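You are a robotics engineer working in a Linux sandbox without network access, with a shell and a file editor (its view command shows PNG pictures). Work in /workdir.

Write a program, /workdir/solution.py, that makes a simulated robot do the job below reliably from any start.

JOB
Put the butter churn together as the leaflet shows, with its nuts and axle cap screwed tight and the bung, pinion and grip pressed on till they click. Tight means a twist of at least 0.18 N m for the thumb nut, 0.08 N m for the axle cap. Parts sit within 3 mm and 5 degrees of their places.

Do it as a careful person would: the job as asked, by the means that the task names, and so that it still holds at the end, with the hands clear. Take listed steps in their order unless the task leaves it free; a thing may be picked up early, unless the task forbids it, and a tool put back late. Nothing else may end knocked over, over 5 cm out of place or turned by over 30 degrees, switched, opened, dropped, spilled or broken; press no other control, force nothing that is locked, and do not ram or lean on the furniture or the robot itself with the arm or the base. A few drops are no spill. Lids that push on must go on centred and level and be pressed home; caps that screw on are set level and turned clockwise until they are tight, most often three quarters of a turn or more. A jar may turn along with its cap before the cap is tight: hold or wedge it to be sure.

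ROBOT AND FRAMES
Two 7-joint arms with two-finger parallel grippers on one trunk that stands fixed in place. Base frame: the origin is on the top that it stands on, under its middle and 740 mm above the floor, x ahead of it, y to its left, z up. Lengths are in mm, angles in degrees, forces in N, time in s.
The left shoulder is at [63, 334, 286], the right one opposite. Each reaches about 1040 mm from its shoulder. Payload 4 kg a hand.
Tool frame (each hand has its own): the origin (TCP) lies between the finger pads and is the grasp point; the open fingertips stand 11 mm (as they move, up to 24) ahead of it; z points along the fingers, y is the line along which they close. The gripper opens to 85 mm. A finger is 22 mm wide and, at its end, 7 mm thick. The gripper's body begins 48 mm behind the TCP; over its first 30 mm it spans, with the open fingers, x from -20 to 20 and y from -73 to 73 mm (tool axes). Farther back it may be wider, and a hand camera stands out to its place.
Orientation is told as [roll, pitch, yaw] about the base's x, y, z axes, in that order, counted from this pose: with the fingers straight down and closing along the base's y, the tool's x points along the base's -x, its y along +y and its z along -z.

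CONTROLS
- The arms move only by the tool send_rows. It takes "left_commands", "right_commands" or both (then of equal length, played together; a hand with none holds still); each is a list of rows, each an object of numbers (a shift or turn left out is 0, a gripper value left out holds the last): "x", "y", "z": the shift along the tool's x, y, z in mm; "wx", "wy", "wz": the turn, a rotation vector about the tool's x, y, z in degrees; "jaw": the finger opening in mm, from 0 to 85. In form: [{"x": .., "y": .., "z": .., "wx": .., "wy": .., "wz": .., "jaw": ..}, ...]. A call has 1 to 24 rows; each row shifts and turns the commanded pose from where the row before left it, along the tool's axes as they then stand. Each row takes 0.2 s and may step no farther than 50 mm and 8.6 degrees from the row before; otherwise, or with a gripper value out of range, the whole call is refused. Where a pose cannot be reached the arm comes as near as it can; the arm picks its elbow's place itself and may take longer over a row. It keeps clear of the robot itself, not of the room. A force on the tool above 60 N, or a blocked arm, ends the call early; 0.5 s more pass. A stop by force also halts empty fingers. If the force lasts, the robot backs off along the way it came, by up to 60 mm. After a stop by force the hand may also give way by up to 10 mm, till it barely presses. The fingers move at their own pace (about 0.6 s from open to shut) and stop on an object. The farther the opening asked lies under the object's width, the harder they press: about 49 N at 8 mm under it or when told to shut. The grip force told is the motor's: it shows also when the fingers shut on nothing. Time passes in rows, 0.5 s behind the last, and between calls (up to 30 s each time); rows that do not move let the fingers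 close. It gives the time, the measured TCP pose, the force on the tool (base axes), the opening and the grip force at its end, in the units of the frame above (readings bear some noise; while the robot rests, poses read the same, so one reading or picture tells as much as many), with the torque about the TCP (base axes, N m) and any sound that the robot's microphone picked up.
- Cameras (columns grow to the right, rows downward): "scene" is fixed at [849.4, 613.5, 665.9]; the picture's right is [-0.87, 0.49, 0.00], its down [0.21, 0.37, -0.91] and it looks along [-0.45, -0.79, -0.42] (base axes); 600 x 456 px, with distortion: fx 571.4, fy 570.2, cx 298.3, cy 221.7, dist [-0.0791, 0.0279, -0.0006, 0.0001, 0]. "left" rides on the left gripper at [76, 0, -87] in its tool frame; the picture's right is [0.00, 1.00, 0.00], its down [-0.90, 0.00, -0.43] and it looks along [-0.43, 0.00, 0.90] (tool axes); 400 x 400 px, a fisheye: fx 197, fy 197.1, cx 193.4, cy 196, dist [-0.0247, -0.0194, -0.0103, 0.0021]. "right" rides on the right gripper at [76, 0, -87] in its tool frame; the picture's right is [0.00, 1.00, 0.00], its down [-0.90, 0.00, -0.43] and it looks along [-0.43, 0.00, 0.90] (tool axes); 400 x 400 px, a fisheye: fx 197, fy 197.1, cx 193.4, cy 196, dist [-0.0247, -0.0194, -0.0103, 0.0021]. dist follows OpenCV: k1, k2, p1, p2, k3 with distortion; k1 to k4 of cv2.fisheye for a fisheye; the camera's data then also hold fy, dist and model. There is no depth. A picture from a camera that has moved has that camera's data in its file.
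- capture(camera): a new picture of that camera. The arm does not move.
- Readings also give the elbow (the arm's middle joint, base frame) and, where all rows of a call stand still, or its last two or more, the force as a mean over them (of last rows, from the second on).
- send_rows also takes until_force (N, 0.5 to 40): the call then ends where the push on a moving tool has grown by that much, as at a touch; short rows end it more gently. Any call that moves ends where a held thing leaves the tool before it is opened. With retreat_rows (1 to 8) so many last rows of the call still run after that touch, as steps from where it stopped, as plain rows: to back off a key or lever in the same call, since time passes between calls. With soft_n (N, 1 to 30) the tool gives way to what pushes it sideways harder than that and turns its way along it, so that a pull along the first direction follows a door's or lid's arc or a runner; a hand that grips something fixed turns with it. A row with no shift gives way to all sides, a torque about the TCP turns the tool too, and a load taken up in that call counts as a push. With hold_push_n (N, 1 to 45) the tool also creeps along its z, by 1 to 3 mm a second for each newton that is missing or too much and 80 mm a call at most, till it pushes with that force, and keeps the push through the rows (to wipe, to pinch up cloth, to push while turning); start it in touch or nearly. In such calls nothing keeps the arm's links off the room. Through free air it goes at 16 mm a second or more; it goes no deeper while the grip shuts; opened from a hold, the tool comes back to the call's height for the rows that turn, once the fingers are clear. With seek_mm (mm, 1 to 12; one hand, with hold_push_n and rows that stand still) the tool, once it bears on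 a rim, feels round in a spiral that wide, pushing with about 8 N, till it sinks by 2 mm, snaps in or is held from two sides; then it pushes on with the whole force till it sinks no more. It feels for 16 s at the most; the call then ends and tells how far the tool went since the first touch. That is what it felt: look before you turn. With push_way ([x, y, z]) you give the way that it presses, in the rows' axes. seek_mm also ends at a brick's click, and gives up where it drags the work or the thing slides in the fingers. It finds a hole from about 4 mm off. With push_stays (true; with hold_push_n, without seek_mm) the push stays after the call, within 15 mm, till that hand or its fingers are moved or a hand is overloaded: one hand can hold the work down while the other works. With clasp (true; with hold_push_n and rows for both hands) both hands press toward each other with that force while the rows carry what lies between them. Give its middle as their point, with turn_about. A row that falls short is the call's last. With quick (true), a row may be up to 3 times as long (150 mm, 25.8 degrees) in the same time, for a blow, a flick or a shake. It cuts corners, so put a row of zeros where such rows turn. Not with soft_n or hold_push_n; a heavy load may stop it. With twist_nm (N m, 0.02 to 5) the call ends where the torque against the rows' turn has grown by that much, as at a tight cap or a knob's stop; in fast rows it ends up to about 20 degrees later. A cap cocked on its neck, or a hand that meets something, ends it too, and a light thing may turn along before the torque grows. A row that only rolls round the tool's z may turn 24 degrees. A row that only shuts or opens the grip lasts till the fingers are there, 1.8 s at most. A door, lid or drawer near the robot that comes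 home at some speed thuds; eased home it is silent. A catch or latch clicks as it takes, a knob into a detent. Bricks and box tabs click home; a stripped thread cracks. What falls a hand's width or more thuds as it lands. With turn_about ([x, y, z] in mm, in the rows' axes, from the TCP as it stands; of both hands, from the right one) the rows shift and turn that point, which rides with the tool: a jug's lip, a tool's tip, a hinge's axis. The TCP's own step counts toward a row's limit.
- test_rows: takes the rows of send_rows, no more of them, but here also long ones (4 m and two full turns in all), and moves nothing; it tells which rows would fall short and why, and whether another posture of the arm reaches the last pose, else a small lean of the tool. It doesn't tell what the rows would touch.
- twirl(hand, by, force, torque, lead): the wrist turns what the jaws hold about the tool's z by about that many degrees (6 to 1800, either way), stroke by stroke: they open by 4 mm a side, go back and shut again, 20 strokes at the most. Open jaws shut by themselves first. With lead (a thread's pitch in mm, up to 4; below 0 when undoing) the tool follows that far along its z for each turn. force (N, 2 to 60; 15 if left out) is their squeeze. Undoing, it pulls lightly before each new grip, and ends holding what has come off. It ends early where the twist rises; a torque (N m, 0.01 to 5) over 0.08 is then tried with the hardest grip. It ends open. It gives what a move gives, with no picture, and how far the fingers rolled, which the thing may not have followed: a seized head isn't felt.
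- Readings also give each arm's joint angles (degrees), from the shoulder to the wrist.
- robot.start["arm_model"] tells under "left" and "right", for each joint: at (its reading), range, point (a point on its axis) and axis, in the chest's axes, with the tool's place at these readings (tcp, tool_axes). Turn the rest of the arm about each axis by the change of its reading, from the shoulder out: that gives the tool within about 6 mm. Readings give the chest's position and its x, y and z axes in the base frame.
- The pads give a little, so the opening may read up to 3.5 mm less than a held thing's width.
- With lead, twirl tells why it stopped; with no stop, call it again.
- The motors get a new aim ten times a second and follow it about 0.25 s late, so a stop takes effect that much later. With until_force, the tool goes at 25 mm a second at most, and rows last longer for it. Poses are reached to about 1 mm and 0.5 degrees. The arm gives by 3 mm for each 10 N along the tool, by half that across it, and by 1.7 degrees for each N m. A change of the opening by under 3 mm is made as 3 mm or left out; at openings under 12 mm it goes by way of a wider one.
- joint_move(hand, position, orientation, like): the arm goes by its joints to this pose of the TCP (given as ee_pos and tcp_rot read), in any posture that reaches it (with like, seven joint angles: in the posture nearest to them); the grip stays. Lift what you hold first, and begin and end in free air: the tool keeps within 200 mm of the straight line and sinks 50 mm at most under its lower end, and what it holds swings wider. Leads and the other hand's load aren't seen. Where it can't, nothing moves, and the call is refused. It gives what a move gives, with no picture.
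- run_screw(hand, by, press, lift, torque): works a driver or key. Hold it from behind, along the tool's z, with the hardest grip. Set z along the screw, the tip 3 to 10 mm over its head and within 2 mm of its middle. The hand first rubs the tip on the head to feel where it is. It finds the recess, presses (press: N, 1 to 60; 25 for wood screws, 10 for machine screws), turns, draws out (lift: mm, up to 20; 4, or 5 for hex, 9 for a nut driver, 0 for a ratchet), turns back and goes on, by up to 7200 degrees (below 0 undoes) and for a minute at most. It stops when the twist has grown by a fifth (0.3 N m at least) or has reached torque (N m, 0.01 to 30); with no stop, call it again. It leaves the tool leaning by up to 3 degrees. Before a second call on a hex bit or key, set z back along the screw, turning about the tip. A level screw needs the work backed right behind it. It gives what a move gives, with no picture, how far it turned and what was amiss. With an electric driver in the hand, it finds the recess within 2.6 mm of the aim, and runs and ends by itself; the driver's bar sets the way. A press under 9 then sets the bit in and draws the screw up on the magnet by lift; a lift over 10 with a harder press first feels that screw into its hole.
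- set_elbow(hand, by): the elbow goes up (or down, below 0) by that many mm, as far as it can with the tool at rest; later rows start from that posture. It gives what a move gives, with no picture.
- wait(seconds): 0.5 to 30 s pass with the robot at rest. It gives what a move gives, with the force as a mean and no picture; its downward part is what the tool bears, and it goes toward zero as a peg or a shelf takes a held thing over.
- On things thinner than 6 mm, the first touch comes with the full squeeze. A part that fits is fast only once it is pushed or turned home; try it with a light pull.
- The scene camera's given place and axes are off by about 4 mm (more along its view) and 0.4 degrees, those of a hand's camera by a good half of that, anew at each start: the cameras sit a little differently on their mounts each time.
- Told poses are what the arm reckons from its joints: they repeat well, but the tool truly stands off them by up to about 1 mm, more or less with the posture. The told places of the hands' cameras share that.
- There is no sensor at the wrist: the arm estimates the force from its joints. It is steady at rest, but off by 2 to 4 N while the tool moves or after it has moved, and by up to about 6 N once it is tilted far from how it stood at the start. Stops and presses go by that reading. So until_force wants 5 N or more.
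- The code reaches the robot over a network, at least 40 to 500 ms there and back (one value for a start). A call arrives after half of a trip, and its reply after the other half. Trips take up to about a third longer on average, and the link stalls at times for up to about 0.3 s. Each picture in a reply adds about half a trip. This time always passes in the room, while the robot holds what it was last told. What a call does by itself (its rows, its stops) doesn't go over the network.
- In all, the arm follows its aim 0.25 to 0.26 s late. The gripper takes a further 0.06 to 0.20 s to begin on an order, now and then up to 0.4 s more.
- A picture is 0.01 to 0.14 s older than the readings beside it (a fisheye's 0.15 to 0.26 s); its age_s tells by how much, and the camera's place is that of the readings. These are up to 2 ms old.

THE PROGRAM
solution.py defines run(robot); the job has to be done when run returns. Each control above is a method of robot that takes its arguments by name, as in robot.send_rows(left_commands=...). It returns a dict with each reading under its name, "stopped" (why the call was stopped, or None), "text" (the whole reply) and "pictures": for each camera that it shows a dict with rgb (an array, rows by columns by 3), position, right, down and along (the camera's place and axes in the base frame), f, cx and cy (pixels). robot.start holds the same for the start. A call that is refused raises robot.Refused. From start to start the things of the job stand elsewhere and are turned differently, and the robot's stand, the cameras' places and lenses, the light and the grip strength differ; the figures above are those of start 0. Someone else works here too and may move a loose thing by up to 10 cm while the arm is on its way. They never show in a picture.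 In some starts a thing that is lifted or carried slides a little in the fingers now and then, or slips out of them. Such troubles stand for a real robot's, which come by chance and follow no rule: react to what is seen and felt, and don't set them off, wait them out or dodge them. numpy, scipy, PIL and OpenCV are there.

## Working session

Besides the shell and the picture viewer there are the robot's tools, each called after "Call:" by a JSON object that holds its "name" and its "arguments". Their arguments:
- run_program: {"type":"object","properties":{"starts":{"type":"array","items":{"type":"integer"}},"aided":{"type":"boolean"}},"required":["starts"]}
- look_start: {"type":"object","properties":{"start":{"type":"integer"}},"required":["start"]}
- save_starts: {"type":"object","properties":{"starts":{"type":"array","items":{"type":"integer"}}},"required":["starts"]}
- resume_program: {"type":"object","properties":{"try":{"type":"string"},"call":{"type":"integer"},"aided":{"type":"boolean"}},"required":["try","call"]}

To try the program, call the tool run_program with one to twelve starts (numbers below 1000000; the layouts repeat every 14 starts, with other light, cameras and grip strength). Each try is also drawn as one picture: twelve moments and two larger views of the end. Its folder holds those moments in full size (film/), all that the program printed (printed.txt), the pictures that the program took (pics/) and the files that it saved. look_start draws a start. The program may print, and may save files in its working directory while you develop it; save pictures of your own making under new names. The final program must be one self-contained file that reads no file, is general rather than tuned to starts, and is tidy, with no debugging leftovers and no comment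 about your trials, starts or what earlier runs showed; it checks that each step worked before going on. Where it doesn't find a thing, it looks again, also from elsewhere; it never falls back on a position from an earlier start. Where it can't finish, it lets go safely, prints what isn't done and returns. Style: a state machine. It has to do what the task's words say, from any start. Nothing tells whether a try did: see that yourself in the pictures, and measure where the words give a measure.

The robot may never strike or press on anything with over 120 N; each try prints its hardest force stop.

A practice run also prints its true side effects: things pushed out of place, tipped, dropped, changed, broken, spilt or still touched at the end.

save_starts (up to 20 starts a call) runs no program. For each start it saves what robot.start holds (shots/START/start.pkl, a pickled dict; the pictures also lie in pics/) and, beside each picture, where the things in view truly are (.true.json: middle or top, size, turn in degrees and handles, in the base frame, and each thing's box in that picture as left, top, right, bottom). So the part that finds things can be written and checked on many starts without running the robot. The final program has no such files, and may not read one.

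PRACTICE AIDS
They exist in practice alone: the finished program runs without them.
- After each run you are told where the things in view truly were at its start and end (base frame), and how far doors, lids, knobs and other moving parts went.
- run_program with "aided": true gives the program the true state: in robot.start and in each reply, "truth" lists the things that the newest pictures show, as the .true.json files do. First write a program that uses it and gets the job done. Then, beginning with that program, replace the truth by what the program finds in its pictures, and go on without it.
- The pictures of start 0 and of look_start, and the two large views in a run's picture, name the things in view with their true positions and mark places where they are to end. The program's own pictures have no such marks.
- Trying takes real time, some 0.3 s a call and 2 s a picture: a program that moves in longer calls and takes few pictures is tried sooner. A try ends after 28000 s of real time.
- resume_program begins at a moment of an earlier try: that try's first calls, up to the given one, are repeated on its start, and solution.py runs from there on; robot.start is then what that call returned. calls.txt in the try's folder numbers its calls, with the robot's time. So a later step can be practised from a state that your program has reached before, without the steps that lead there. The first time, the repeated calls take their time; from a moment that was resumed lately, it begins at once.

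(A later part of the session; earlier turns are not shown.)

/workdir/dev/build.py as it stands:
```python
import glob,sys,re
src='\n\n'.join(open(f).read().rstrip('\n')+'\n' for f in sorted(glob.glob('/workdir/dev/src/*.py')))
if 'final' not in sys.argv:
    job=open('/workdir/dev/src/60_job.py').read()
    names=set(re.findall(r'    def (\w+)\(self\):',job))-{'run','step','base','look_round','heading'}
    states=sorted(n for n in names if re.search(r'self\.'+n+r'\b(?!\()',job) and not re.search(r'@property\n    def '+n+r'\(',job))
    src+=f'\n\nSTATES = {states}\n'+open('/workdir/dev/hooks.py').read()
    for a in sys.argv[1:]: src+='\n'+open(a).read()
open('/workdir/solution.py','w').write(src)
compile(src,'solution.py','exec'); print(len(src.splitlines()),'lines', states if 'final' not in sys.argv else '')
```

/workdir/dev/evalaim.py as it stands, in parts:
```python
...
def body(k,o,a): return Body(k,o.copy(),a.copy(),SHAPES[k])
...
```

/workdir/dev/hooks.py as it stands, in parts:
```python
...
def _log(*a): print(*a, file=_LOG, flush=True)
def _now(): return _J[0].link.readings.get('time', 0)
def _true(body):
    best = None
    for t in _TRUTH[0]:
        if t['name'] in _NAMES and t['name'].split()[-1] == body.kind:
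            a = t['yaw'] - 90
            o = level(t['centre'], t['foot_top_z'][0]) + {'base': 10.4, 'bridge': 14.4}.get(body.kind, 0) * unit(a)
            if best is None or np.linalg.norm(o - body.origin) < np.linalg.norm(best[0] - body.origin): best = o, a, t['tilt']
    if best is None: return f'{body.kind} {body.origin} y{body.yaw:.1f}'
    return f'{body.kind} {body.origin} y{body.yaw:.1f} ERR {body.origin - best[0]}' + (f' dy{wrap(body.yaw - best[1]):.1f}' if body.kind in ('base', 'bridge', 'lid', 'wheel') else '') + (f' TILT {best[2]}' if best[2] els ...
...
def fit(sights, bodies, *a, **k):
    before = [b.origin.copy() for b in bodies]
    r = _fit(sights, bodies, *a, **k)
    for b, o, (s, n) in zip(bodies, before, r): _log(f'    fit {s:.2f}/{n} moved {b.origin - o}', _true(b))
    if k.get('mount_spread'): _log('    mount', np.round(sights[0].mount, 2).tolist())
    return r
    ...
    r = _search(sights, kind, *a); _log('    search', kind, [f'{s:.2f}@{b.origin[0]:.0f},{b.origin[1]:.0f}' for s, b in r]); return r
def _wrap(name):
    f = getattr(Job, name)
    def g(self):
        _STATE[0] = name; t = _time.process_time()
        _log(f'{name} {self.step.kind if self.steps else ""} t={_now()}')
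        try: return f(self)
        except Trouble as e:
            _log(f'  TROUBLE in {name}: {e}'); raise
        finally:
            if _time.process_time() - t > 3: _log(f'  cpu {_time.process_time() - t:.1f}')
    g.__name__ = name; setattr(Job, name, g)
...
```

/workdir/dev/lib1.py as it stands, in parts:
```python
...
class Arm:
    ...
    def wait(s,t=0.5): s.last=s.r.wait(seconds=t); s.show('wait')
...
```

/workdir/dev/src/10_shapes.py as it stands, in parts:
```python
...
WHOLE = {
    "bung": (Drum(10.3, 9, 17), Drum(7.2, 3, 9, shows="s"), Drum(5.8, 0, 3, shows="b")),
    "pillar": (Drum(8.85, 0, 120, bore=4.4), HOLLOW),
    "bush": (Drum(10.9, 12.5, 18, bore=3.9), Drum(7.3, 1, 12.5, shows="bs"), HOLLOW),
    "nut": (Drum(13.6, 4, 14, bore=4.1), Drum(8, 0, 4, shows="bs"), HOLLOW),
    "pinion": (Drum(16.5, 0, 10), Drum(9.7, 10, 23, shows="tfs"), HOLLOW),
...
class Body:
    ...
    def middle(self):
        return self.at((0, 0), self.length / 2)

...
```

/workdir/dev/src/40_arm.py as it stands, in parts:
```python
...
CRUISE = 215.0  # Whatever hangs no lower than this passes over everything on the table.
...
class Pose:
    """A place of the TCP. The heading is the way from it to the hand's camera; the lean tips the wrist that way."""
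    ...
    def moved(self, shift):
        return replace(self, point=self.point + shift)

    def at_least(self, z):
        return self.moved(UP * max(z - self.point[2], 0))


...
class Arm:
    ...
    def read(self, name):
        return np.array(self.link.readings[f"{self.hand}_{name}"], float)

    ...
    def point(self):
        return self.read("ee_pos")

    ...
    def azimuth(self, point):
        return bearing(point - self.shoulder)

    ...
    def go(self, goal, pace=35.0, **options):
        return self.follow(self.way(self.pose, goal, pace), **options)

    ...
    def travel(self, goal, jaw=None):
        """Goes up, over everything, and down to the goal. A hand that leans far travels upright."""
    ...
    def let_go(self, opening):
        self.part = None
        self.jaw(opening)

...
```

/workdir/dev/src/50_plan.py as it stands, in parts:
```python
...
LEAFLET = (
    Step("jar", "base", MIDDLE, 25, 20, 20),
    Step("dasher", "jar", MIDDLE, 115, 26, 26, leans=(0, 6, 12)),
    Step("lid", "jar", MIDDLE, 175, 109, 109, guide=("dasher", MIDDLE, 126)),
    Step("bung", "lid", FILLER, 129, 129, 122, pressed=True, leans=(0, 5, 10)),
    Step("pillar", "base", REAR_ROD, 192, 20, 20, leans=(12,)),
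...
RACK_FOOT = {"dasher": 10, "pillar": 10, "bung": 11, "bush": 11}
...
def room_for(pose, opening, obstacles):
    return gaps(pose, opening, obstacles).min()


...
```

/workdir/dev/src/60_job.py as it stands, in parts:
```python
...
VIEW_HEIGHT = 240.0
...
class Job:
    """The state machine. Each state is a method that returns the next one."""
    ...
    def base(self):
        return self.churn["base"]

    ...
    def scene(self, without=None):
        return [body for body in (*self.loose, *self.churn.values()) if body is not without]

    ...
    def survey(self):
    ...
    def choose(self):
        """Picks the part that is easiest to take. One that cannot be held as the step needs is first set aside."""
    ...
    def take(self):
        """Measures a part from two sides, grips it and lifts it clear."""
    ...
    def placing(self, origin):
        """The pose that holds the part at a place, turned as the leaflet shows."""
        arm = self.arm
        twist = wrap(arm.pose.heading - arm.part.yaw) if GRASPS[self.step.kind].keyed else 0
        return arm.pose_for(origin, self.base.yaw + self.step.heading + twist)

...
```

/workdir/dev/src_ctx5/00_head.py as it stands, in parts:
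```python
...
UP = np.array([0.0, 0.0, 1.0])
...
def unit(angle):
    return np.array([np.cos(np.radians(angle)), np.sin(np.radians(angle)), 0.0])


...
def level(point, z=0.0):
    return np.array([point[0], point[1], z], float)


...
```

```bash
cd /workdir && cat > dev/falltest.py <<'E'

def run(robot):
    import random
    j = _J[0] = Job(robot); arm = j.right
    rnd = random.Random(int(robot.start['pictures']['scene']['rgb'].sum()))
    def of(kind): return [t for t in _TRUTH[0] if t['name'] in _NAMES and t['name'].split()[-1] == kind]
    def tell(kind):
        _TRUTH[0] = robot.capture(camera='scene')['truth']
        return ' '.join(f"{t['centre']} t{t['tilt']};" for t in of(kind) if kind not in ('pillar', 'nut') or t['tilt'] > 2 or t['centre'][2] != 70)
    try:
        j.survey()
        for gone in ('jar', 'lid'): pass
        for kind in ('grip', 'cap', 'nut', 'pinion', 'pillar', 'bush', 'bung'):
            j.steps = [s for s in LEAFLET if s.kind == kind][::-1]; j.troubles = j.turnings = 0; j.blocked, j.dismissed = [], []
            j.use = lambda arm: None
            try:
                j.choose(); j.take()
                goal = j.placing(level(j.base.origin, 200)); hang = arm.point[2] - arm.part.origin[2]
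                start = arm.pose; up, over = start.at_least(CRUISE + hang), goal.at_least(CRUISE + hang)
                if kind in RACK_FOOT:
                    spot = level(j.part.origin) + rnd.uniform(50, 130) * unit(rnd.uniform(-10, 45))
                    pose = Pose(level(spot, hang + 45), arm.azimuth(spot) + rnd.choice((-90, 90)), -55)
                    arm.travel(pose.at_least(VIEW_HEIGHT))
                else:
                    pose = Pose(level(j.part.origin, hang + rnd.uniform(30, 70)) - (15, 0, 0), arm.azimuth(j.part.origin) + rnd.choice((-90, 90)), -70)
                    arm.travel(pose.at_least(VIEW_HEIGHT))
                for z in range(0, 200, 10):
                    if room_for(pose.moved(z * UP), 50, j.scene()) > 15: break
                arm.go(pose.moved(z * UP), 15)
                arm.let_go(50); robot.wait(seconds=2)
                _log('DROP', kind, tell(kind))
                j.troubles, state, t0 = 1, j.recover, _now()
                while state and state.__name__ not in ('choose', 'finish'):
                    try: state = state()
                    except Trouble as trouble:
                        j.troubles += 1; state = j.recover if j.troubles <= 3 else None
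                _log('DROP   ->', state and state.__name__, 'troubles', j.troubles, 'turnings', j.turnings, f'{_now() - t0:.0f}s', tell(kind))
                if arm.part: arm.let_go(50)
            except Exception as e:
                import traceback
                _log('DROP', kind, 'failed', traceback.format_exc()[-400:]); arm.let_go(40); arm.go(arm.pose.at_least(VIEW_HEIGHT), 20)
    finally:
        _pk.dump(_REC, open('data.pkl', 'wb'))
E
python3 - <<'E'
s=open('/workdir/dev/hooks.py').read()
s=s.replace('''def _true(body):
''','''def _true(body):
    if body.solids is WHOLE.get(body.kind):
        ts = [t for t in _TRUTH[0] if t['name'] in _NAMES and t['name'].split()[-1] == body.kind]
        t = min(ts, key=lambda t: np.linalg.norm(body.middle - t['centre']), default=None)
        return f'{body.kind} mid {body.middle} tilt {body.tilt:.0f} yaw {body.yaw:.0f}' + (f" ERR {body.middle - t['centre']} true tilt {t['tilt']}" if t else '')
''')
s=s.replace('''    for b, o, (s, n) in zip(bodies, before, r): _log''','''    for b, o, (s, n) in zip(bodies, before, r):
        if b.solids is not WHOLE.get(b.kind): _log''')
s=s.replace('''def _wrap(name):''','''_mf = measure_fallen
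def measure_fallen(*a):
    r = _mf(*a); _log(f'    fallen {r[0]:.2f}', _true(r[1])); return r
_sf = search_fallen
def search_fallen(*a):
    r = _sf(*a); _log('    search_fallen', [f'{s:.2f}@{b.middle[0]:.0f},{b.middle[1]:.0f}' for s, b in r[:6]]); return r
def _wrap(name):''')
open('/workdir/dev/hooks.py','w').write(s)
E
python3 dev/build.py dev/falltest.py
```

```text
1751 lines ['aim', 'carry', 'check', 'choose', 'find', 'finish', 'insert', 'inspect', 'make_room', 'next_step', 'pick_up', 'press', 'press_on_top', 'pull_base', 'recover', 'regrip', 'release', 'screw', 'set_aside', 'stand_up', 'survey', 'take', 'thread_jar']
```

Call:
{"name": "run_program", "arguments": {"starts": [0], "aided": true}}

```text
start 0: the program ran to its end; ended at 1554 s after 862 calls; force stops 0; side effects: none; picture: runs/027_start0/film.png
truly, at the start (base frame, mm): churn base middle [220.0, -387.0, 96.0], turned 91.0 degrees; churn jar middle [113.0, -218.0, 48.0], turned 88.0 degrees; paddle dasher middle [140.0, -553.0, 85.0], turned 114.0 degrees; churn lid middle [174.0, -90.0, 13.0], turned 79.0 degrees; pillar middle [69.0, -693.0, 70.0], turned 69.0 degrees; pillar middle [88.0, -644.0, 70.0], turned 69.0 degrees; pillar middle [107.0, -596.0, 70.0], turned 69.0 degrees; gear bridge middle [316.0, -607.0, 10.0], turned 108.0 degrees; bearing bush middle [118.0, -684.0, 20.0], turned 69.0 degrees; gear wheel middle [295.0, -230.0, 12.0], turned 90.0 degrees; filler bung middle [137.0, -636.0, 20.0], turned 69.0 degrees; thumb nut middle [431.0, -421.0, 7.0], turned 75.0 degrees; thumb nut middle [379.0, -415.0, 7.0], turned 68.0 degrees; pinion middle [366.0, -334.0, 12.0], turned 91.0 degrees; axle cap middle [430.0, -352.0, 10.0], turned 119.0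 degrees; crank grip middle [323.0, -146.0, 20.0], turned 58.0 degrees
truly, at the end (base frame, mm): churn base middle [220.0, -387.0, 96.0], turned 91.0 degrees; churn jar middle [113.0, -218.0, 48.0], turned 88.0 degrees; paddle dasher middle [140.0, -553.0, 85.0], turned 113.0 degrees; churn lid middle [174.0, -90.0, 13.0], turned 79.0 degrees; pillar middle [100.0, -662.0, 19.0], turned 98.0 degrees; pillar middle [87.0, -644.0, 70.0], turned 68.0 degrees; pillar middle [107.0, -596.0, 70.0], turned 68.0 degrees; gear bridge middle [316.0, -607.0, 10.0], turned 108.0 degrees; bearing bush middle [340.0, -680.0, 9.0], turned 21.0 degrees; gear wheel middle [295.0, -230.0, 12.0], turned 90.0 degrees; filler bung middle [136.0, -635.0, 20.0], turned 68.0 degrees; thumb nut middle [431.0, -421.0, 7.0], turned 75.0 degrees; thumb nut middle [354.0, -448.0, 7.0], turned -46.0 degrees; pinion middle [394.0, -319.0, 12.0], turned 32.0 degrees; axle cap middle [364.0, -514.0, 12.0], turned 71.0 degrees; crank grip middle [399.0, -559.0, 20.0], turned -13.0 degrees
```

```bash
cd /workdir; grep -h "DROP\|TROUBLE" runs/027_start0/log.txt | cut -c1-220; dev/D 027_start0 '^recover' '^choose' 170 | head -120
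```

```text
DROP grip [247.0, -100.0, 9.0] t82;
DROP   -> choose troubles 1 turnings 1 170s [399.0, -559.0, 20.0] t0;
DROP cap [364.0, -514.0, 12.0] t90;
  TROUBLE in pick_up: the cap has fallen over and cannot be stood up
  TROUBLE in find: the cap is not to be seen
  TROUBLE in find: the cap is not to be seen
DROP   -> None troubles 4 turnings 1 152s [364.0, -514.0, 12.0] t90;
DROP nut [431.0, -421.0, 7.0] t0; [353.0, -447.0, 7.0] t0;
DROP   -> choose troubles 1 turnings 0 81s [431.0, -421.0, 7.0] t0; [353.0, -447.0, 7.0] t0;
DROP pinion [336.0, -431.0, 12.0] t177;
  TROUBLE in stand_up: the pinion slipped out of the fingers
DROP   -> choose troubles 2 turnings 6 597s [394.0, -319.0, 12.0] t0;
DROP pillar [101.0, -662.0, 19.0] t90;
  TROUBLE in pick_up: the pillar has fallen over and cannot be stood up
DROP   -> choose troubles 2 turnings 1 96s [101.0, -662.0, 19.0] t90;
DROP bush [241.0, -687.0, 9.0] t68;
DROP   -> choose troubles 1 turnings 1 168s [340.0, -680.0, 9.0] t0;
  TROUBLE in take: the hand met something over the bung
DROP bung failed ver.heading, over.lean), over)
recover grip t=74.5
 . 78.0 1 [306.6 -145.6 105.6] h-55.0 l-69.9 F[0.9 1.4 -0.6] w49.6
 . 80.0 7 [306.4 -145.2 240.3] h-55.0 l-69.7 F[1.6 0.6 -1.5] w49.6
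find grip t=80.0
 . 84.0 16 [330.8 -180.3 239.5] h-26.1 l-0.1 F[0.2 0.7 -0.5] w59.5
 . 85.1 2 [330.9 -180.1 240.6] h-26.1 l-0.1 F[0. 1.3 -1.] w59.5
 . 85.9 1 [330.9 -180.1 240.6] h-26.1 l-0.1 F[0. 1.1 -0.8] w59.5
 look #8 
 TRUTH crank grip [247.0, -100.0, 9.0] [-7.0, 25.0] yaw -118.0 tilt 82
 . 89.8 16 [331.4 -180.1 240.2] h84.1 l-0.2 F[-0.8 0.1 0.1] w59.5
 . 90.8 2 [331.2 -180. 240.3] h84.1 l-0.2 F[-1. 0.1 -0.2] w59.8
 . 91.5 1 [331.2 -180. 240.3] h84.1 l-0.2 F[-1.1 0.1 -0.2] w59.8
 look #9 
 TRUTH crank grip [247.0, -100.0, 9.0] [-7.0, 25.0] yaw -118.0 tilt 82
 . 96.6 21 [141.3 -502.4 291.6] h-62.0 l-0.1 F[0.3 1.2 -0.4] w59.8
 . 97.5 2 [142.6 -502.5 289.8] h-61.9 l0.0 F[-0.8 1. 0.2] w59.5
 . 98.3 1 [142.6 -502.5 290.] h-61.9 l-0.1 F[-0.5 1. 0.3] w59.5
 look #10 
 TRUTH crank grip [247.0, -100.0, 9.0] [-7.0, 25.0] yaw -118.0 tilt 82
 . 100.6 7 [254.2 -350.2 289.9] h-65.1 l-0.2 F[0.6 1.5 0.2] w59.5
 . 101.6 2 [254.1 -350.2 289.9] h-65.1 l-0.1 F[0.5 1.6 0.1] w59.5
 . 102.3 1 [254.1 -350.3 289.9] h-65.1 l-0.1 F[0.4 1.7 0.2] w59.5
 look #11 
 TRUTH crank grip [247.0, -100.0, 9.0] [-7.0, 25.0] yaw -118.0 tilt 82
 . 104.8 9 [253.7 -349.6 290.] h-9.8 l0.3 F[-0.8 1.2 -0.7] w59.5
 . 105.8 2 [253.6 -349.6 290.] h-10.0 l-0.2 F[-0.2 1.4 -0.2] w59.5
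 . 106.6 1 [253.6 -349.6 289.9] h-10.0 l-0.1 F[-0.2 1.3 -0.4] w59.5
 look #12 
 TRUTH crank grip [247.0, -100.0, 9.0] [-7.0, 25.0] yaw -118.0 tilt 82
 . 109.1 9 [253.7 -350. 289.7] h44.7 l-0.1 F[0.3 -0.1 -1.5] w59.5
 . 110.0 2 [253.5 -349.9 290.8] h45.1 l-0.1 F[0.6 0.5 -1.7] w59.5
 . 110.8 1 [253.4 -349.9 290.7] h45.1 l-0.1 F[0.5 0.6 -2.] w59.5
 look #13 
 TRUTH crank grip [247.0, -100.0, 9.0] [-7.0, 25.0] yaw -118.0 tilt 82
 . 113.0 7 [226.3 -167.8 289.7] h38.0 l0.5 F[-0.3 0.7 -0.5] w59.5
 . 114.0 2 [227. -168.6 289.6] h38.0 l-0.2 F[0.6 1.3 -0.2] w59.5
 . 114.8 1 [227.1 -168.6 289.6] h38.0 l-0.2 F[0.4 1. -0.1] w59.5
 look #14 
 TRUTH crank grip [247.0, -100.0, 9.0] [-7.0, 25.0] yaw -118.0 tilt 82
 fit 0.82/663 moved [-0.1 0. 0.] rack [112.6 -623.7 0.] y-21.5
 search_fallen [0.72@248,-101, 0.63@256,-107, 0.59@118,-717, 0.59@350,-17, 0.55@138,-667, 0.53@332,-17]
 fallen 0.62 grip mid [246.2 -100.2 9.4] tilt 83 yaw -30 ERR [-0.8 -0.2 0.4] true tilt 82
 fallen 0.48 grip mid [246.3 -97.4 9.4] tilt 83 yaw 140 ERR [-0.7 2.6 0.4] true tilt 82
 fallen 0.42 grip mid [116.5 -712.8 19.9] tilt 83 yaw -121 ERR [-130.5 -612.8 10.9] true tilt 82
 fallen 0.55 grip mid [343.5 -10.4 9.4] tilt 83 yaw 2 ERR [96.5 89.6 0.4] true tilt 82
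 fallen 0.51 grip mid [130.7 -666.3 19.9] tilt 83 yaw 44 ERR [-116.3 -566.3 10.9] true tilt 82
 fallen 0.56 grip mid [343. -11.3 9.4] tilt 83 yaw 7 ERR [96. 88.7 0.4] true tilt 82
 cpu 7.1
inspect grip t=114.8
 . 123.4 4 [246. -99. 239.9] h50.9 l0.0 F[-0.1 1.3 0.5] w59.5
 . 124.3 2 [246.8 -100.3 240.2] h51.1 l-0.1 F[-0.2 0.6 0.4] w59.5
 . 129.7 24 uf: 10 [246.5 -100.5 124.7] h51.1 l-0.1 F[1.1 0.5 0.1] w59.5
 . 130.5 1 [246.6 -100.4 125.] h51.1 l-0.1 F[1. 0.7 0.2] w59.5
 look #15 
 . 134.0 14 [246.1 -100.3 240.5] h-19.1 l-0.2 F[0.4 1. 0.4] w59.8
 . 135.0 2 [246.2 -100.4 240.5] h-19.0 l-0.2 F[0.5 1.2 0.4] w59.8
 . 140.4 24 uf: 10 [246.4 -100.5 122.1] h-19.0 l-0.2 F[0.3 0.6 -0.2] w59.5
 . 142.7 9 uf: 10 [246. -100.3 78.4] h-19.0 l-0.2 F[0.6 1.8 -0.1] w59.5
 . 143.5 1 [246. -100.2 78.8] h-19.0 l-0.2 F[0.6 2. -0.2] w59.5
 look #16 
 . 149.1 24 [247. -100.4 238.9] h121.1 l-0.2 F[-0.9 0.4 -0.2] w59.8
 . 150.1 2 [245.8 -100.3 240.] h121.1 l-0.2 F[-1.2 0.2 -1.] w59.8
 . 155.5 24 uf: 10 [245.7 -100.7 124.9] h121.1 l-0.2 F[0.4 -0.6 0.7] w59.5
 . 156.3 1 [245.7 -100.5 125.2] h121.0 l-0.2 F[0.3 -0.5 0.7] w59.5
 look #17 
 search_fallen [0.73@248,-100, 0.67@254,-102, 0.39@228,-88]
 fallen 0.72 grip mid [245.7 -100.1 9.4] tilt 83 yaw -30 ERR [-1.3 -0.1 0.4] true tilt 82
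pick_up grip t=156.3
 . 161.1 17 [265.2 -110.5 240.2] h149.7 l-55.1 F[1.4 0.8 2.5] w33.7
 . 162.0 2 [264.5 -111.2 239.8] h149.2 l-55.0 F[0.6 1.4 2.] w33.7
 . 167.4 24 uf: 10 [264.7 -111.4 122.] h149.2 l-55.1 F[1.1 1.4 1.] w33.7
 . 170.6 13 uf: 10 [264.9 -111.8 58.4] h149.1 l-55.1 F[0.5 1. 1.3] w33.7
 . 172.6 7 uf: 10 [264.7 -111.5 26.1] h149.1 l-55.1 F[0.7 0.1 0.6] w33.7
 . 173.4 1 [264.4 -111.6 25.4] h149.6 l-55.1 F[0.2 0.2 0.5] w33.7
 . 174.1 1 [264.6 -111.7 24.] h149.5 l-54.7 F[0.4 0.4 0.1] w33.7
 . 175.7 1 [264.6 -111.4 24.3] h149.6 l-54.8 F[0.5 0.7 0.7] w19.7
 . 177.1 4 [264.9 -111.3 49.] h149.6 l-54.8 F[0.6 1. 1.3] w19.7
stand_up grip t=177.1
 . 183.7 24 [351.3 -183.2 260.4] h83.0 l-0.1 F[-1.2 0.8 1.1] w19.7
 . 189.1 24 [413.5 -510.2 260.8] h-94.8 l0.2 F[0.2 0.8 -0.1] w19.7
 . 191.3 8 [391.8 -570.8 261.] h-124.3 l28.1 F[-0.4 -0.6 -0.6] w19.7
 . 192.2 2 [392.7 -569.6 239.4] h-124.3 l28.0 F[0.5 -0.2 0.2] w19.7
 . 197.6 24 uf: 10 [393.5 -568.7 119.8] h-124.4 l28.0 F[0.1 -0.2 -0.5] w19.7
 . 201.0 14 uf: 10 [393. -568. 50.8] h-124.4 l28.0 F[0.7 0.7 -0.3] w19.7
 . 201.8 1 [393.9 -570.1 50.8] h-123.8 l27.9 F[-0.2 0.9 -0.5] w19.7
 . 202.5 1 [394. -569.7 52.1] h-123.8 l27.9 F[-0.2 1. -0.9] w19.7
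 . 203.3 1 [392.9 -570. 52.2] h-124.3 l27.9 F[0.7 1.2 0.] w19.7
 . 206.0 9 uf: 6 [392.7 -569.2 42.9] h-124.3 l27.9 F[0.4 0.4 -0.7] w19.7 @ 9 
 . 207.0 1 [392.7 -569.2 42.8] h-124.3 l27.9 F[1.1 0.3 -1.1] w34.0
 . 208.5 5 [393.2 -569.4 88.] h-124.3 l27.9 F[0.3 0.4 -0.3] w34.0
inspect grip t=208.5
 . 211.2 10 [399.2 -559.6 240.5] h-103.9 l0.0 F[0.1 0.5 0.6] w59.8
 . 212.2 2 [398.9 -559.8 240.3] h-104.0 l0.1 F[0. 0.2 0.5] w59.8
 . 217.6 24 uf: 10 [398.6 -559.7 122.2] h-104.0 l0.1 F[0.4 0.7 -0.3] w59.8
 . 219.1 5 uf: 10 [398.7 -559.8 97.2] h-104.0 l0.1 F[-0.2 1.4 -0.8] w59.8
 . 219.9 1 [398.8 -559.7 97.5] h-104.0 l0.1 F[-0.4 1.5 -0.5] w59.8
 look #18 
 . 223.6 15 [400.7 -559.7 240.8] h-34.2 l0.4 F[-0.8 1.2 0.] w59.8
 . 224.6 2 [399.1 -559.3 239.6] h-34.1 l-0.1 F[-0.6 0.9 0.5] w59.8
 . 230.0 24 uf: 10 [398.7 -559.2 122.3] h-34.2 l-0.1 F[-0.3 0.7 -1.] w59.8
 . 231.8 5 uf: 10 [399.2 -559.2 97.4] h-34.2 l-0.1 F[-0.5 1.9 0.2] w59.8
 . 232.5 1 [399.5 -559.2 97.9] h-34.1 l-0.1 F[-0.3 1.9 0.3] w59.8
 look #19 
 . 236.2 15 [398.7 -559. 239.9] h36.2 l0.2 F[0.3 -1. -1.2] w59.8
 . 237.2 2 [399.8 -559.1 240.] h36.1 l0.0 F[-0.4 0.8 -0.8] w59.8
 . 242.6 24 uf: 10 [399.1 -558.1 122.7] h36.1 l0.0 F[1. 0.8 -1.1] w59.8
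 . 244.2 5 uf: 10 [398.9 -558.5 97.9] h36.1 l0.0 F[-0.9 0.8 -0.8] w59.8
 . 244.9 1 [398.9 -558.6 98.3] h36.1 l0.0 F[-0.8 0.9 -0.7] w59.8
 look #20 
 search_fallen [0.86@399,-559, 0.51@391,-557]
 fallen 0.58 grip mid [398.8 -558.5 20.] tilt 0 yaw 0 ERR [-0.2 0.5 0.] true tilt 0
next_step grip t=244.9
DROP -> choose troubles 1 turnings 1 170s [399.0, -559.0, 20.0] t0;
choose cap t=244.9
recover cap t=283.0
 . 286.5 1 [413.7 -351.3 91.4] h86.7 l-69.8 F[0.5 0.3 0.4] w50.3
 . 288.6 8 [413.8 -351.5 240.6] h86.7 l-69.8 F[1.2 0.4 -1.5] w50.3
find cap t=288.6
 . 292.6 17 [415.6 -322.7 239.3] h56.3 l-0.3 F[0.8 0.7 -0.1] w60.5
 . 293.6 2 [415.6 -322.8 240.5] h56.3 l0.2 F[0.7 0.5 -0.2] w60.5
```

```bash
cd /workdir && ls && wc -l dev/src/* && cat dev/src/00_head.py dev/src/10_shapes.py
```

```text
dev
pics
runs
shots
solution.py
start0
   43 dev/src/00_head.py
  224 dev/src/10_shapes.py
  171 dev/src/20_sight.py
  178 dev/src/30_search.py
  184 dev/src/40_arm.py
  140 dev/src/50_plan.py
   78 dev/src/55_fallen.py
  590 dev/src/60_job.py
 1608 total
"""Puts the butter churn together as its leaflet shows.

The hand cameras find the parts by colour and measure them by fitting their outlines. A state machine takes
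each step of the leaflet through find, take, place and check. Lengths are in mm, angles in degrees.
"""
import functools
import itertools
from collections import Counter
from dataclasses import dataclass, replace

import cv2
import numpy as np
from scipy import ndimage
from scipy.spatial.transform import Rotation

UP = np.array([0.0, 0.0, 1.0])


def wrap(angle):
    return (angle + 180) % 360 - 180


def unit(angle):
    return np.array([np.cos(np.radians(angle)), np.sin(np.radians(angle)), 0.0])


def bearing(vector):
    return float(np.degrees(np.arctan2(vector[1], vector[0])))


def level(point, z=0.0):
    return np.array([point[0], point[1], z], float)


def span(a, b):
    """The horizontal distance of two points."""
    return float(np.hypot(a[0] - b[0], a[1] - b[1]))


def turn(*rotation_vector):
    return Rotation.from_rotvec(np.array(rotation_vector, float), degrees=True).as_matrix()


# ---------------------------------------------------------------- shapes

@dataclass(frozen=True)
class Drum:
    """An upright cylinder with chamfered ends. `shows` names the edges that a picture can be trusted to show:
    the t(op)'s outline, the near edge of its f(ace), the b(ottom), the s(ides) and the mouth of its h(ole)."""
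    radius: float
    low: float
    high: float
    x: float = 0.0
    y: float = 0.0
    bore: float = 0.0
    chamfer: float = 0.0
    shows: str = "tfbsh"
    opaque: bool = True

    def shifted(self, x, y, z):
        return replace(self, x=self.x + x, y=self.y + y, low=self.low + z, high=self.high + z)

    def edges(self, eye, pace):
        """Points on the edges seen from `eye`, their directions, and their outward directions."""
        centre = np.array([self.x, self.y, 0.0])
        found = []
        circles = {"t": (self.radius, self.high - self.chamfer), "f": (self.radius - self.chamfer, self.high),
                   "b": (self.radius, self.low + self.chamfer), "h": (self.bore, self.high)}
        for name, (radius, z) in circles.items():
            if name in self.shows and radius:
                angles = np.linspace(0, 2 * np.pi, max(8, int(2 * np.pi * radius / pace)), endpoint=False)
                out = np.c_[np.cos(angles), np.sin(angles), 0 * angles]
                if name in "tf":
                    out = out[(out @ (eye - centre) > self.radius) == (name == "f")]
                found.append((centre + radius * out + z * UP, np.cross(UP, out), -out if name == "h" else out))
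        distance = span(eye, centre)
        if "s" in self.shows and distance > 1.5 * self.radius:
            length = self.high - self.low - 2 * self.chamfer
            count = max(1, int(length * distance / np.linalg.norm(eye - centre - self.high * UP) / pace))
            heights = self.low + self.chamfer + length * (np.arange(count) + 0.5) / count
            for side in (-1, 1):
                out = unit(bearing(eye - centre) + side * np.degrees(np.arccos(self.radius / distance)))
                points = centre + self.radius * out + np.outer(heights, UP)
                found.append((points, np.tile(UP, (count, 1)), np.tile(out, (count, 1))))
        return found

    def crossing(self, starts, ways):
        """Where the lines starts + t * ways enter and leave the footprint."""
        offset = starts[:, :2] - (self.x, self.y)
        a = np.maximum((ways[:, :2] ** 2).sum(1), 1e-9)
        b = (offset * ways[:, :2]).sum(1)
        root = np.sqrt(np.maximum(b * b - a * ((offset ** 2).sum(1) - (self.radius - 0.3) ** 2), 0))
        return (-b - root) / a, (-b + root) / a

    def outside(self, points):
        """How far the points lie outside the footprint."""
        return np.hypot(points[:, 0] - self.x, points[:, 1] - self.y) - self.radius


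@dataclass(frozen=True)
class Block:
    """An upright prism over a convex polygon (counterclockwise) with rounded corners."""
    corners: tuple
    low: float
    high: float
    rounding: float = 0.0
    shows: str = "tb"
    opaque: bool = True

    def shifted(self, x, y, z):
        return replace(self, corners=tuple((a + x, b + y) for a, b in self.corners), low=self.low + z, high=self.high + z)

    def sides(self):
        starts = np.array([level(corner) for corner in self.corners])
        ways = np.roll(starts, -1, axis=0) - starts
        lengths = np.linalg.norm(ways, axis=1)
        return starts, ways / lengths[:, None], np.cross(ways / lengths[:, None], UP), lengths

    def edges(self, eye, pace):
        found = []
        for start, way, out, length in zip(*self.sides()):
            steps = np.arange(self.rounding + pace / 2, length - self.rounding, pace)
            for name, z in (("t", self.high), ("b", self.low)):
                if name in self.shows and len(steps):
                    points = start + np.outer(steps, way) + z * UP
                    found.append((points, np.tile(way, (len(steps), 1)), np.tile(out, (len(steps), 1))))
        return found

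    def crossing(self, starts, ways):
        corners, _, outs, _ = self.sides()
        depth = (corners * outs).sum(1) - 0.3 - starts @ outs.T
        rate = ways @ outs.T + 1e-9
        return np.where(rate < 0, depth / rate, -np.inf).max(1), np.where(rate > 0, depth / rate, np.inf).min(1)

    def outside(self, points):
        corners, _, outs, _ = self.sides()
        return (points @ outs.T - (corners * outs).sum(1)).max(1)


def bar(start, end, width, low, high, **more):
    start, end = level(start), level(end)
    side = unit(bearing(end - start) + 90) * width / 2
    return Block(tuple(tuple(p[:2]) for p in (start - side, end - side, end + side, start + side)), low, high, **more)


# Each part's origin is the middle of its foot, and its x axis points to the churn's front.
REAR_ROD, LEFT_ROD, RIGHT_ROD = (-65.6, 0.0), (35.7, 62.1), (35.7, -62.1)
FILLER, CRANK_PIN = (30.0, 0.0), (0.0, 34.0)
RACK_PILLARS = ((-14.8, -79.4), (-14.8, -27.4), (-14.8, 24.6))
RACK_DASHER = (0.0, 76.6)
PLATE = ((66, -84), (66, 84), (10.7, 84), (-86.5, 27), (-86.5, -27), (10.7, -84))

SHAPES = {
    "base": (Block(PLATE, 2.5, 18.2, rounding=12), Drum(3.85, 20, 192, *REAR_ROD, chamfer=0.8, shows="ts"),
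             *(Drum(3.85, 20, 163, *rod, chamfer=0.4, shows="ts") for rod in (LEFT_ROD, RIGHT_ROD))),
    "rack": (bar((0, -104.3), (0, 104.3), 90, 0, 9.5, rounding=2),),
    "jar": (Drum(48, 0, 95, opaque=False),),
    "dasher": (Drum(3.8, 70, 149, chamfer=1, shows="ts"), Drum(35, 15, 70, shows="", opaque=False)),
    "lid": (Drum(51.2, 8, 11), Drum(11.9, 11, 25, bore=4.4, chamfer=0.5, shows="tfsh"),
            Drum(10.9, 11, 19.8, *FILLER, bore=7.3, shows="tfh")),
    "bung": (Drum(10.3, 9, 17, chamfer=0.4),),
    "pillar": (Drum(8.85, 0, 120, bore=4.4, shows="tfsh"),),
    "bridge": (Drum(14.5, 0, 11, bore=7.5), Drum(11.8, 0, 18.7, *REAR_ROD, bore=4.3),
               *(Drum(12, 0, 10, *rod, bore=4.4) for rod in (LEFT_ROD, RIGHT_ROD)),
               *(bar((0, 0), rod, 16, 0, 9.5, rounding=14) for rod in (REAR_ROD, LEFT_ROD, RIGHT_ROD))),
    "bush": (Drum(10.9, 12.5, 18, bore=3.7),),
    "nut": (Drum(13.4, 4, 14, bore=4.1, chamfer=0.6),),
    "pinion": (Drum(9.7, 10, 23, chamfer=1.5, shows="tfs"), Drum(12.7, 0, 10, shows="tf"),
               Drum(17, 0, 10, shows="", opaque=False)),
    "wheel": (Drum(47, 0, 9, shows="tf"), Drum(10.6, 9, 17, bore=4.2, shows="tfsh"),
              Drum(3.2, 9, 24, *CRANK_PIN, shows="tfs"), Drum(51.5, 0, 9, shows="", opaque=False)),
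    "cap": (Drum(11.7, -0.7, 19, chamfer=2),),
    "grip": (Drum(10.1, 27, 33, shows="ts"), Drum(6.9, 0, 16, shows="bs"), Drum(7, 16, 40, shows="t")),
}

# The parts that can fall over, as they look from any side (the widest drum first), and the tilts at which they lie.
HOLLOW = Drum(4.2, 0, 0, shows="b", opaque=False)
WHOLE = {
    "bung": (Drum(10.3, 9, 17), Drum(7.2, 3, 9, shows="s"), Drum(5.8, 0, 3, shows="b")),
    "pillar": (Drum(8.85, 0, 120, bore=4.4), HOLLOW),
    "bush": (Drum(10.9, 12.5, 18, bore=3.9), Drum(7.3, 1, 12.5, shows="bs"), HOLLOW),
    "nut": (Drum(13.6, 4, 14, bore=4.1), Drum(8, 0, 4, shows="bs"), HOLLOW),
    "pinion": (Drum(16.5, 0, 10), Drum(9.7, 10, 23, shows="tfs"), HOLLOW),
    "cap": (Drum(11.7, 0, 18), HOLLOW),
    "grip": (Drum(10.1, 25, 35, shows="s"), Drum(6.9, 0, 16, shows="bs"), Drum(7, 16, 40, shows="t")),
}
TILTS = {"bung": (62, 90, 180), "pillar": (90,), "bush": (68, 90, 180), "nut": (90, 180), "pinion": (90, 123, 180),
         "cap": (90, 180), "grip": (83, 180)}


@dataclass(eq=False)
class Body:
    """A part, and where it is believed to be."""
    kind: str
    origin: np.ndarray
    axes: np.ndarray
    solids: tuple

    @property
    def yaw(self):
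        return wrap(bearing(self.axes[:, 1]) - 90)

    @property
    def tilt(self):
        return float(np.degrees(np.arccos(np.clip(self.axes[2, 2], -1, 1))))

    @property
    def length(self):
        return max(solid.high for solid in self.solids)

    @property
    def top(self):
        return self.origin[2] + self.length

    @property
    def middle(self):
        return self.at((0, 0), self.length / 2)

    @property
    def lowest(self):
        """The height of the lowest point of a round part."""
        return min(self.at((0, 0), z)[2] - drum.radius * np.sin(np.radians(self.tilt))
                   for drum in self.solids for z in (drum.low, drum.high))

    def at(self, spot, z=0.0):
        return self.origin + self.axes @ level(spot, z)

    def local(self, points):
        return (points - self.origin) @ self.axes

    def hides(self, points, eye):
        starts = self.local(points)
        ways = self.local(eye) - starts
        rise = np.where(abs(ways[:, 2]) < 1e-6, 1e-6, ways[:, 2])
        hidden = np.zeros(len(points), bool)
        for solid in self.solids:
            if solid.opaque:
                enter, leave = solid.crossing(starts, ways)
                under = (solid.low + 0.3 - starts[:, 2]) / rise
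                over = (solid.high - 0.3 - getattr(solid, "chamfer", 0) - starts[:, 2]) / rise
                enter = np.maximum(np.maximum(enter, np.minimum(under, over)), 0)
                hidden |= enter + 1e-4 < np.minimum(np.minimum(leave, np.maximum(under, over)), 1)
        return hidden

    def clearance(self, points):
        """How far each point lies beside or above the part."""
        points = self.local(points)
        return np.min([np.maximum(solid.outside(points), points[:, 2] - solid.high) for solid in self.solids], axis=0)


def radius_of(kind):
    """The radius of a circle about a part's origin that holds all of it."""
    return max(np.hypot(solid.x, solid.y) + solid.radius if isinstance(solid, Drum)
               else np.linalg.norm(solid.corners, axis=1).max() for solid in SHAPES[kind])


def standing(kind, origin, yaw=0.0):
    return Body(kind, np.array(origin, float), turn(0, 0, yaw), SHAPES[kind])


def resting(kind, support, tilt, yaw):
    """A part that rests with its middle over a point, tipped toward its yaw."""
    body = Body(kind, np.zeros(3), turn(0, 0, yaw) @ turn(0, tilt, 0), WHOLE[kind])
    body.origin = support - level(body.middle, body.lowest)
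    return body
```

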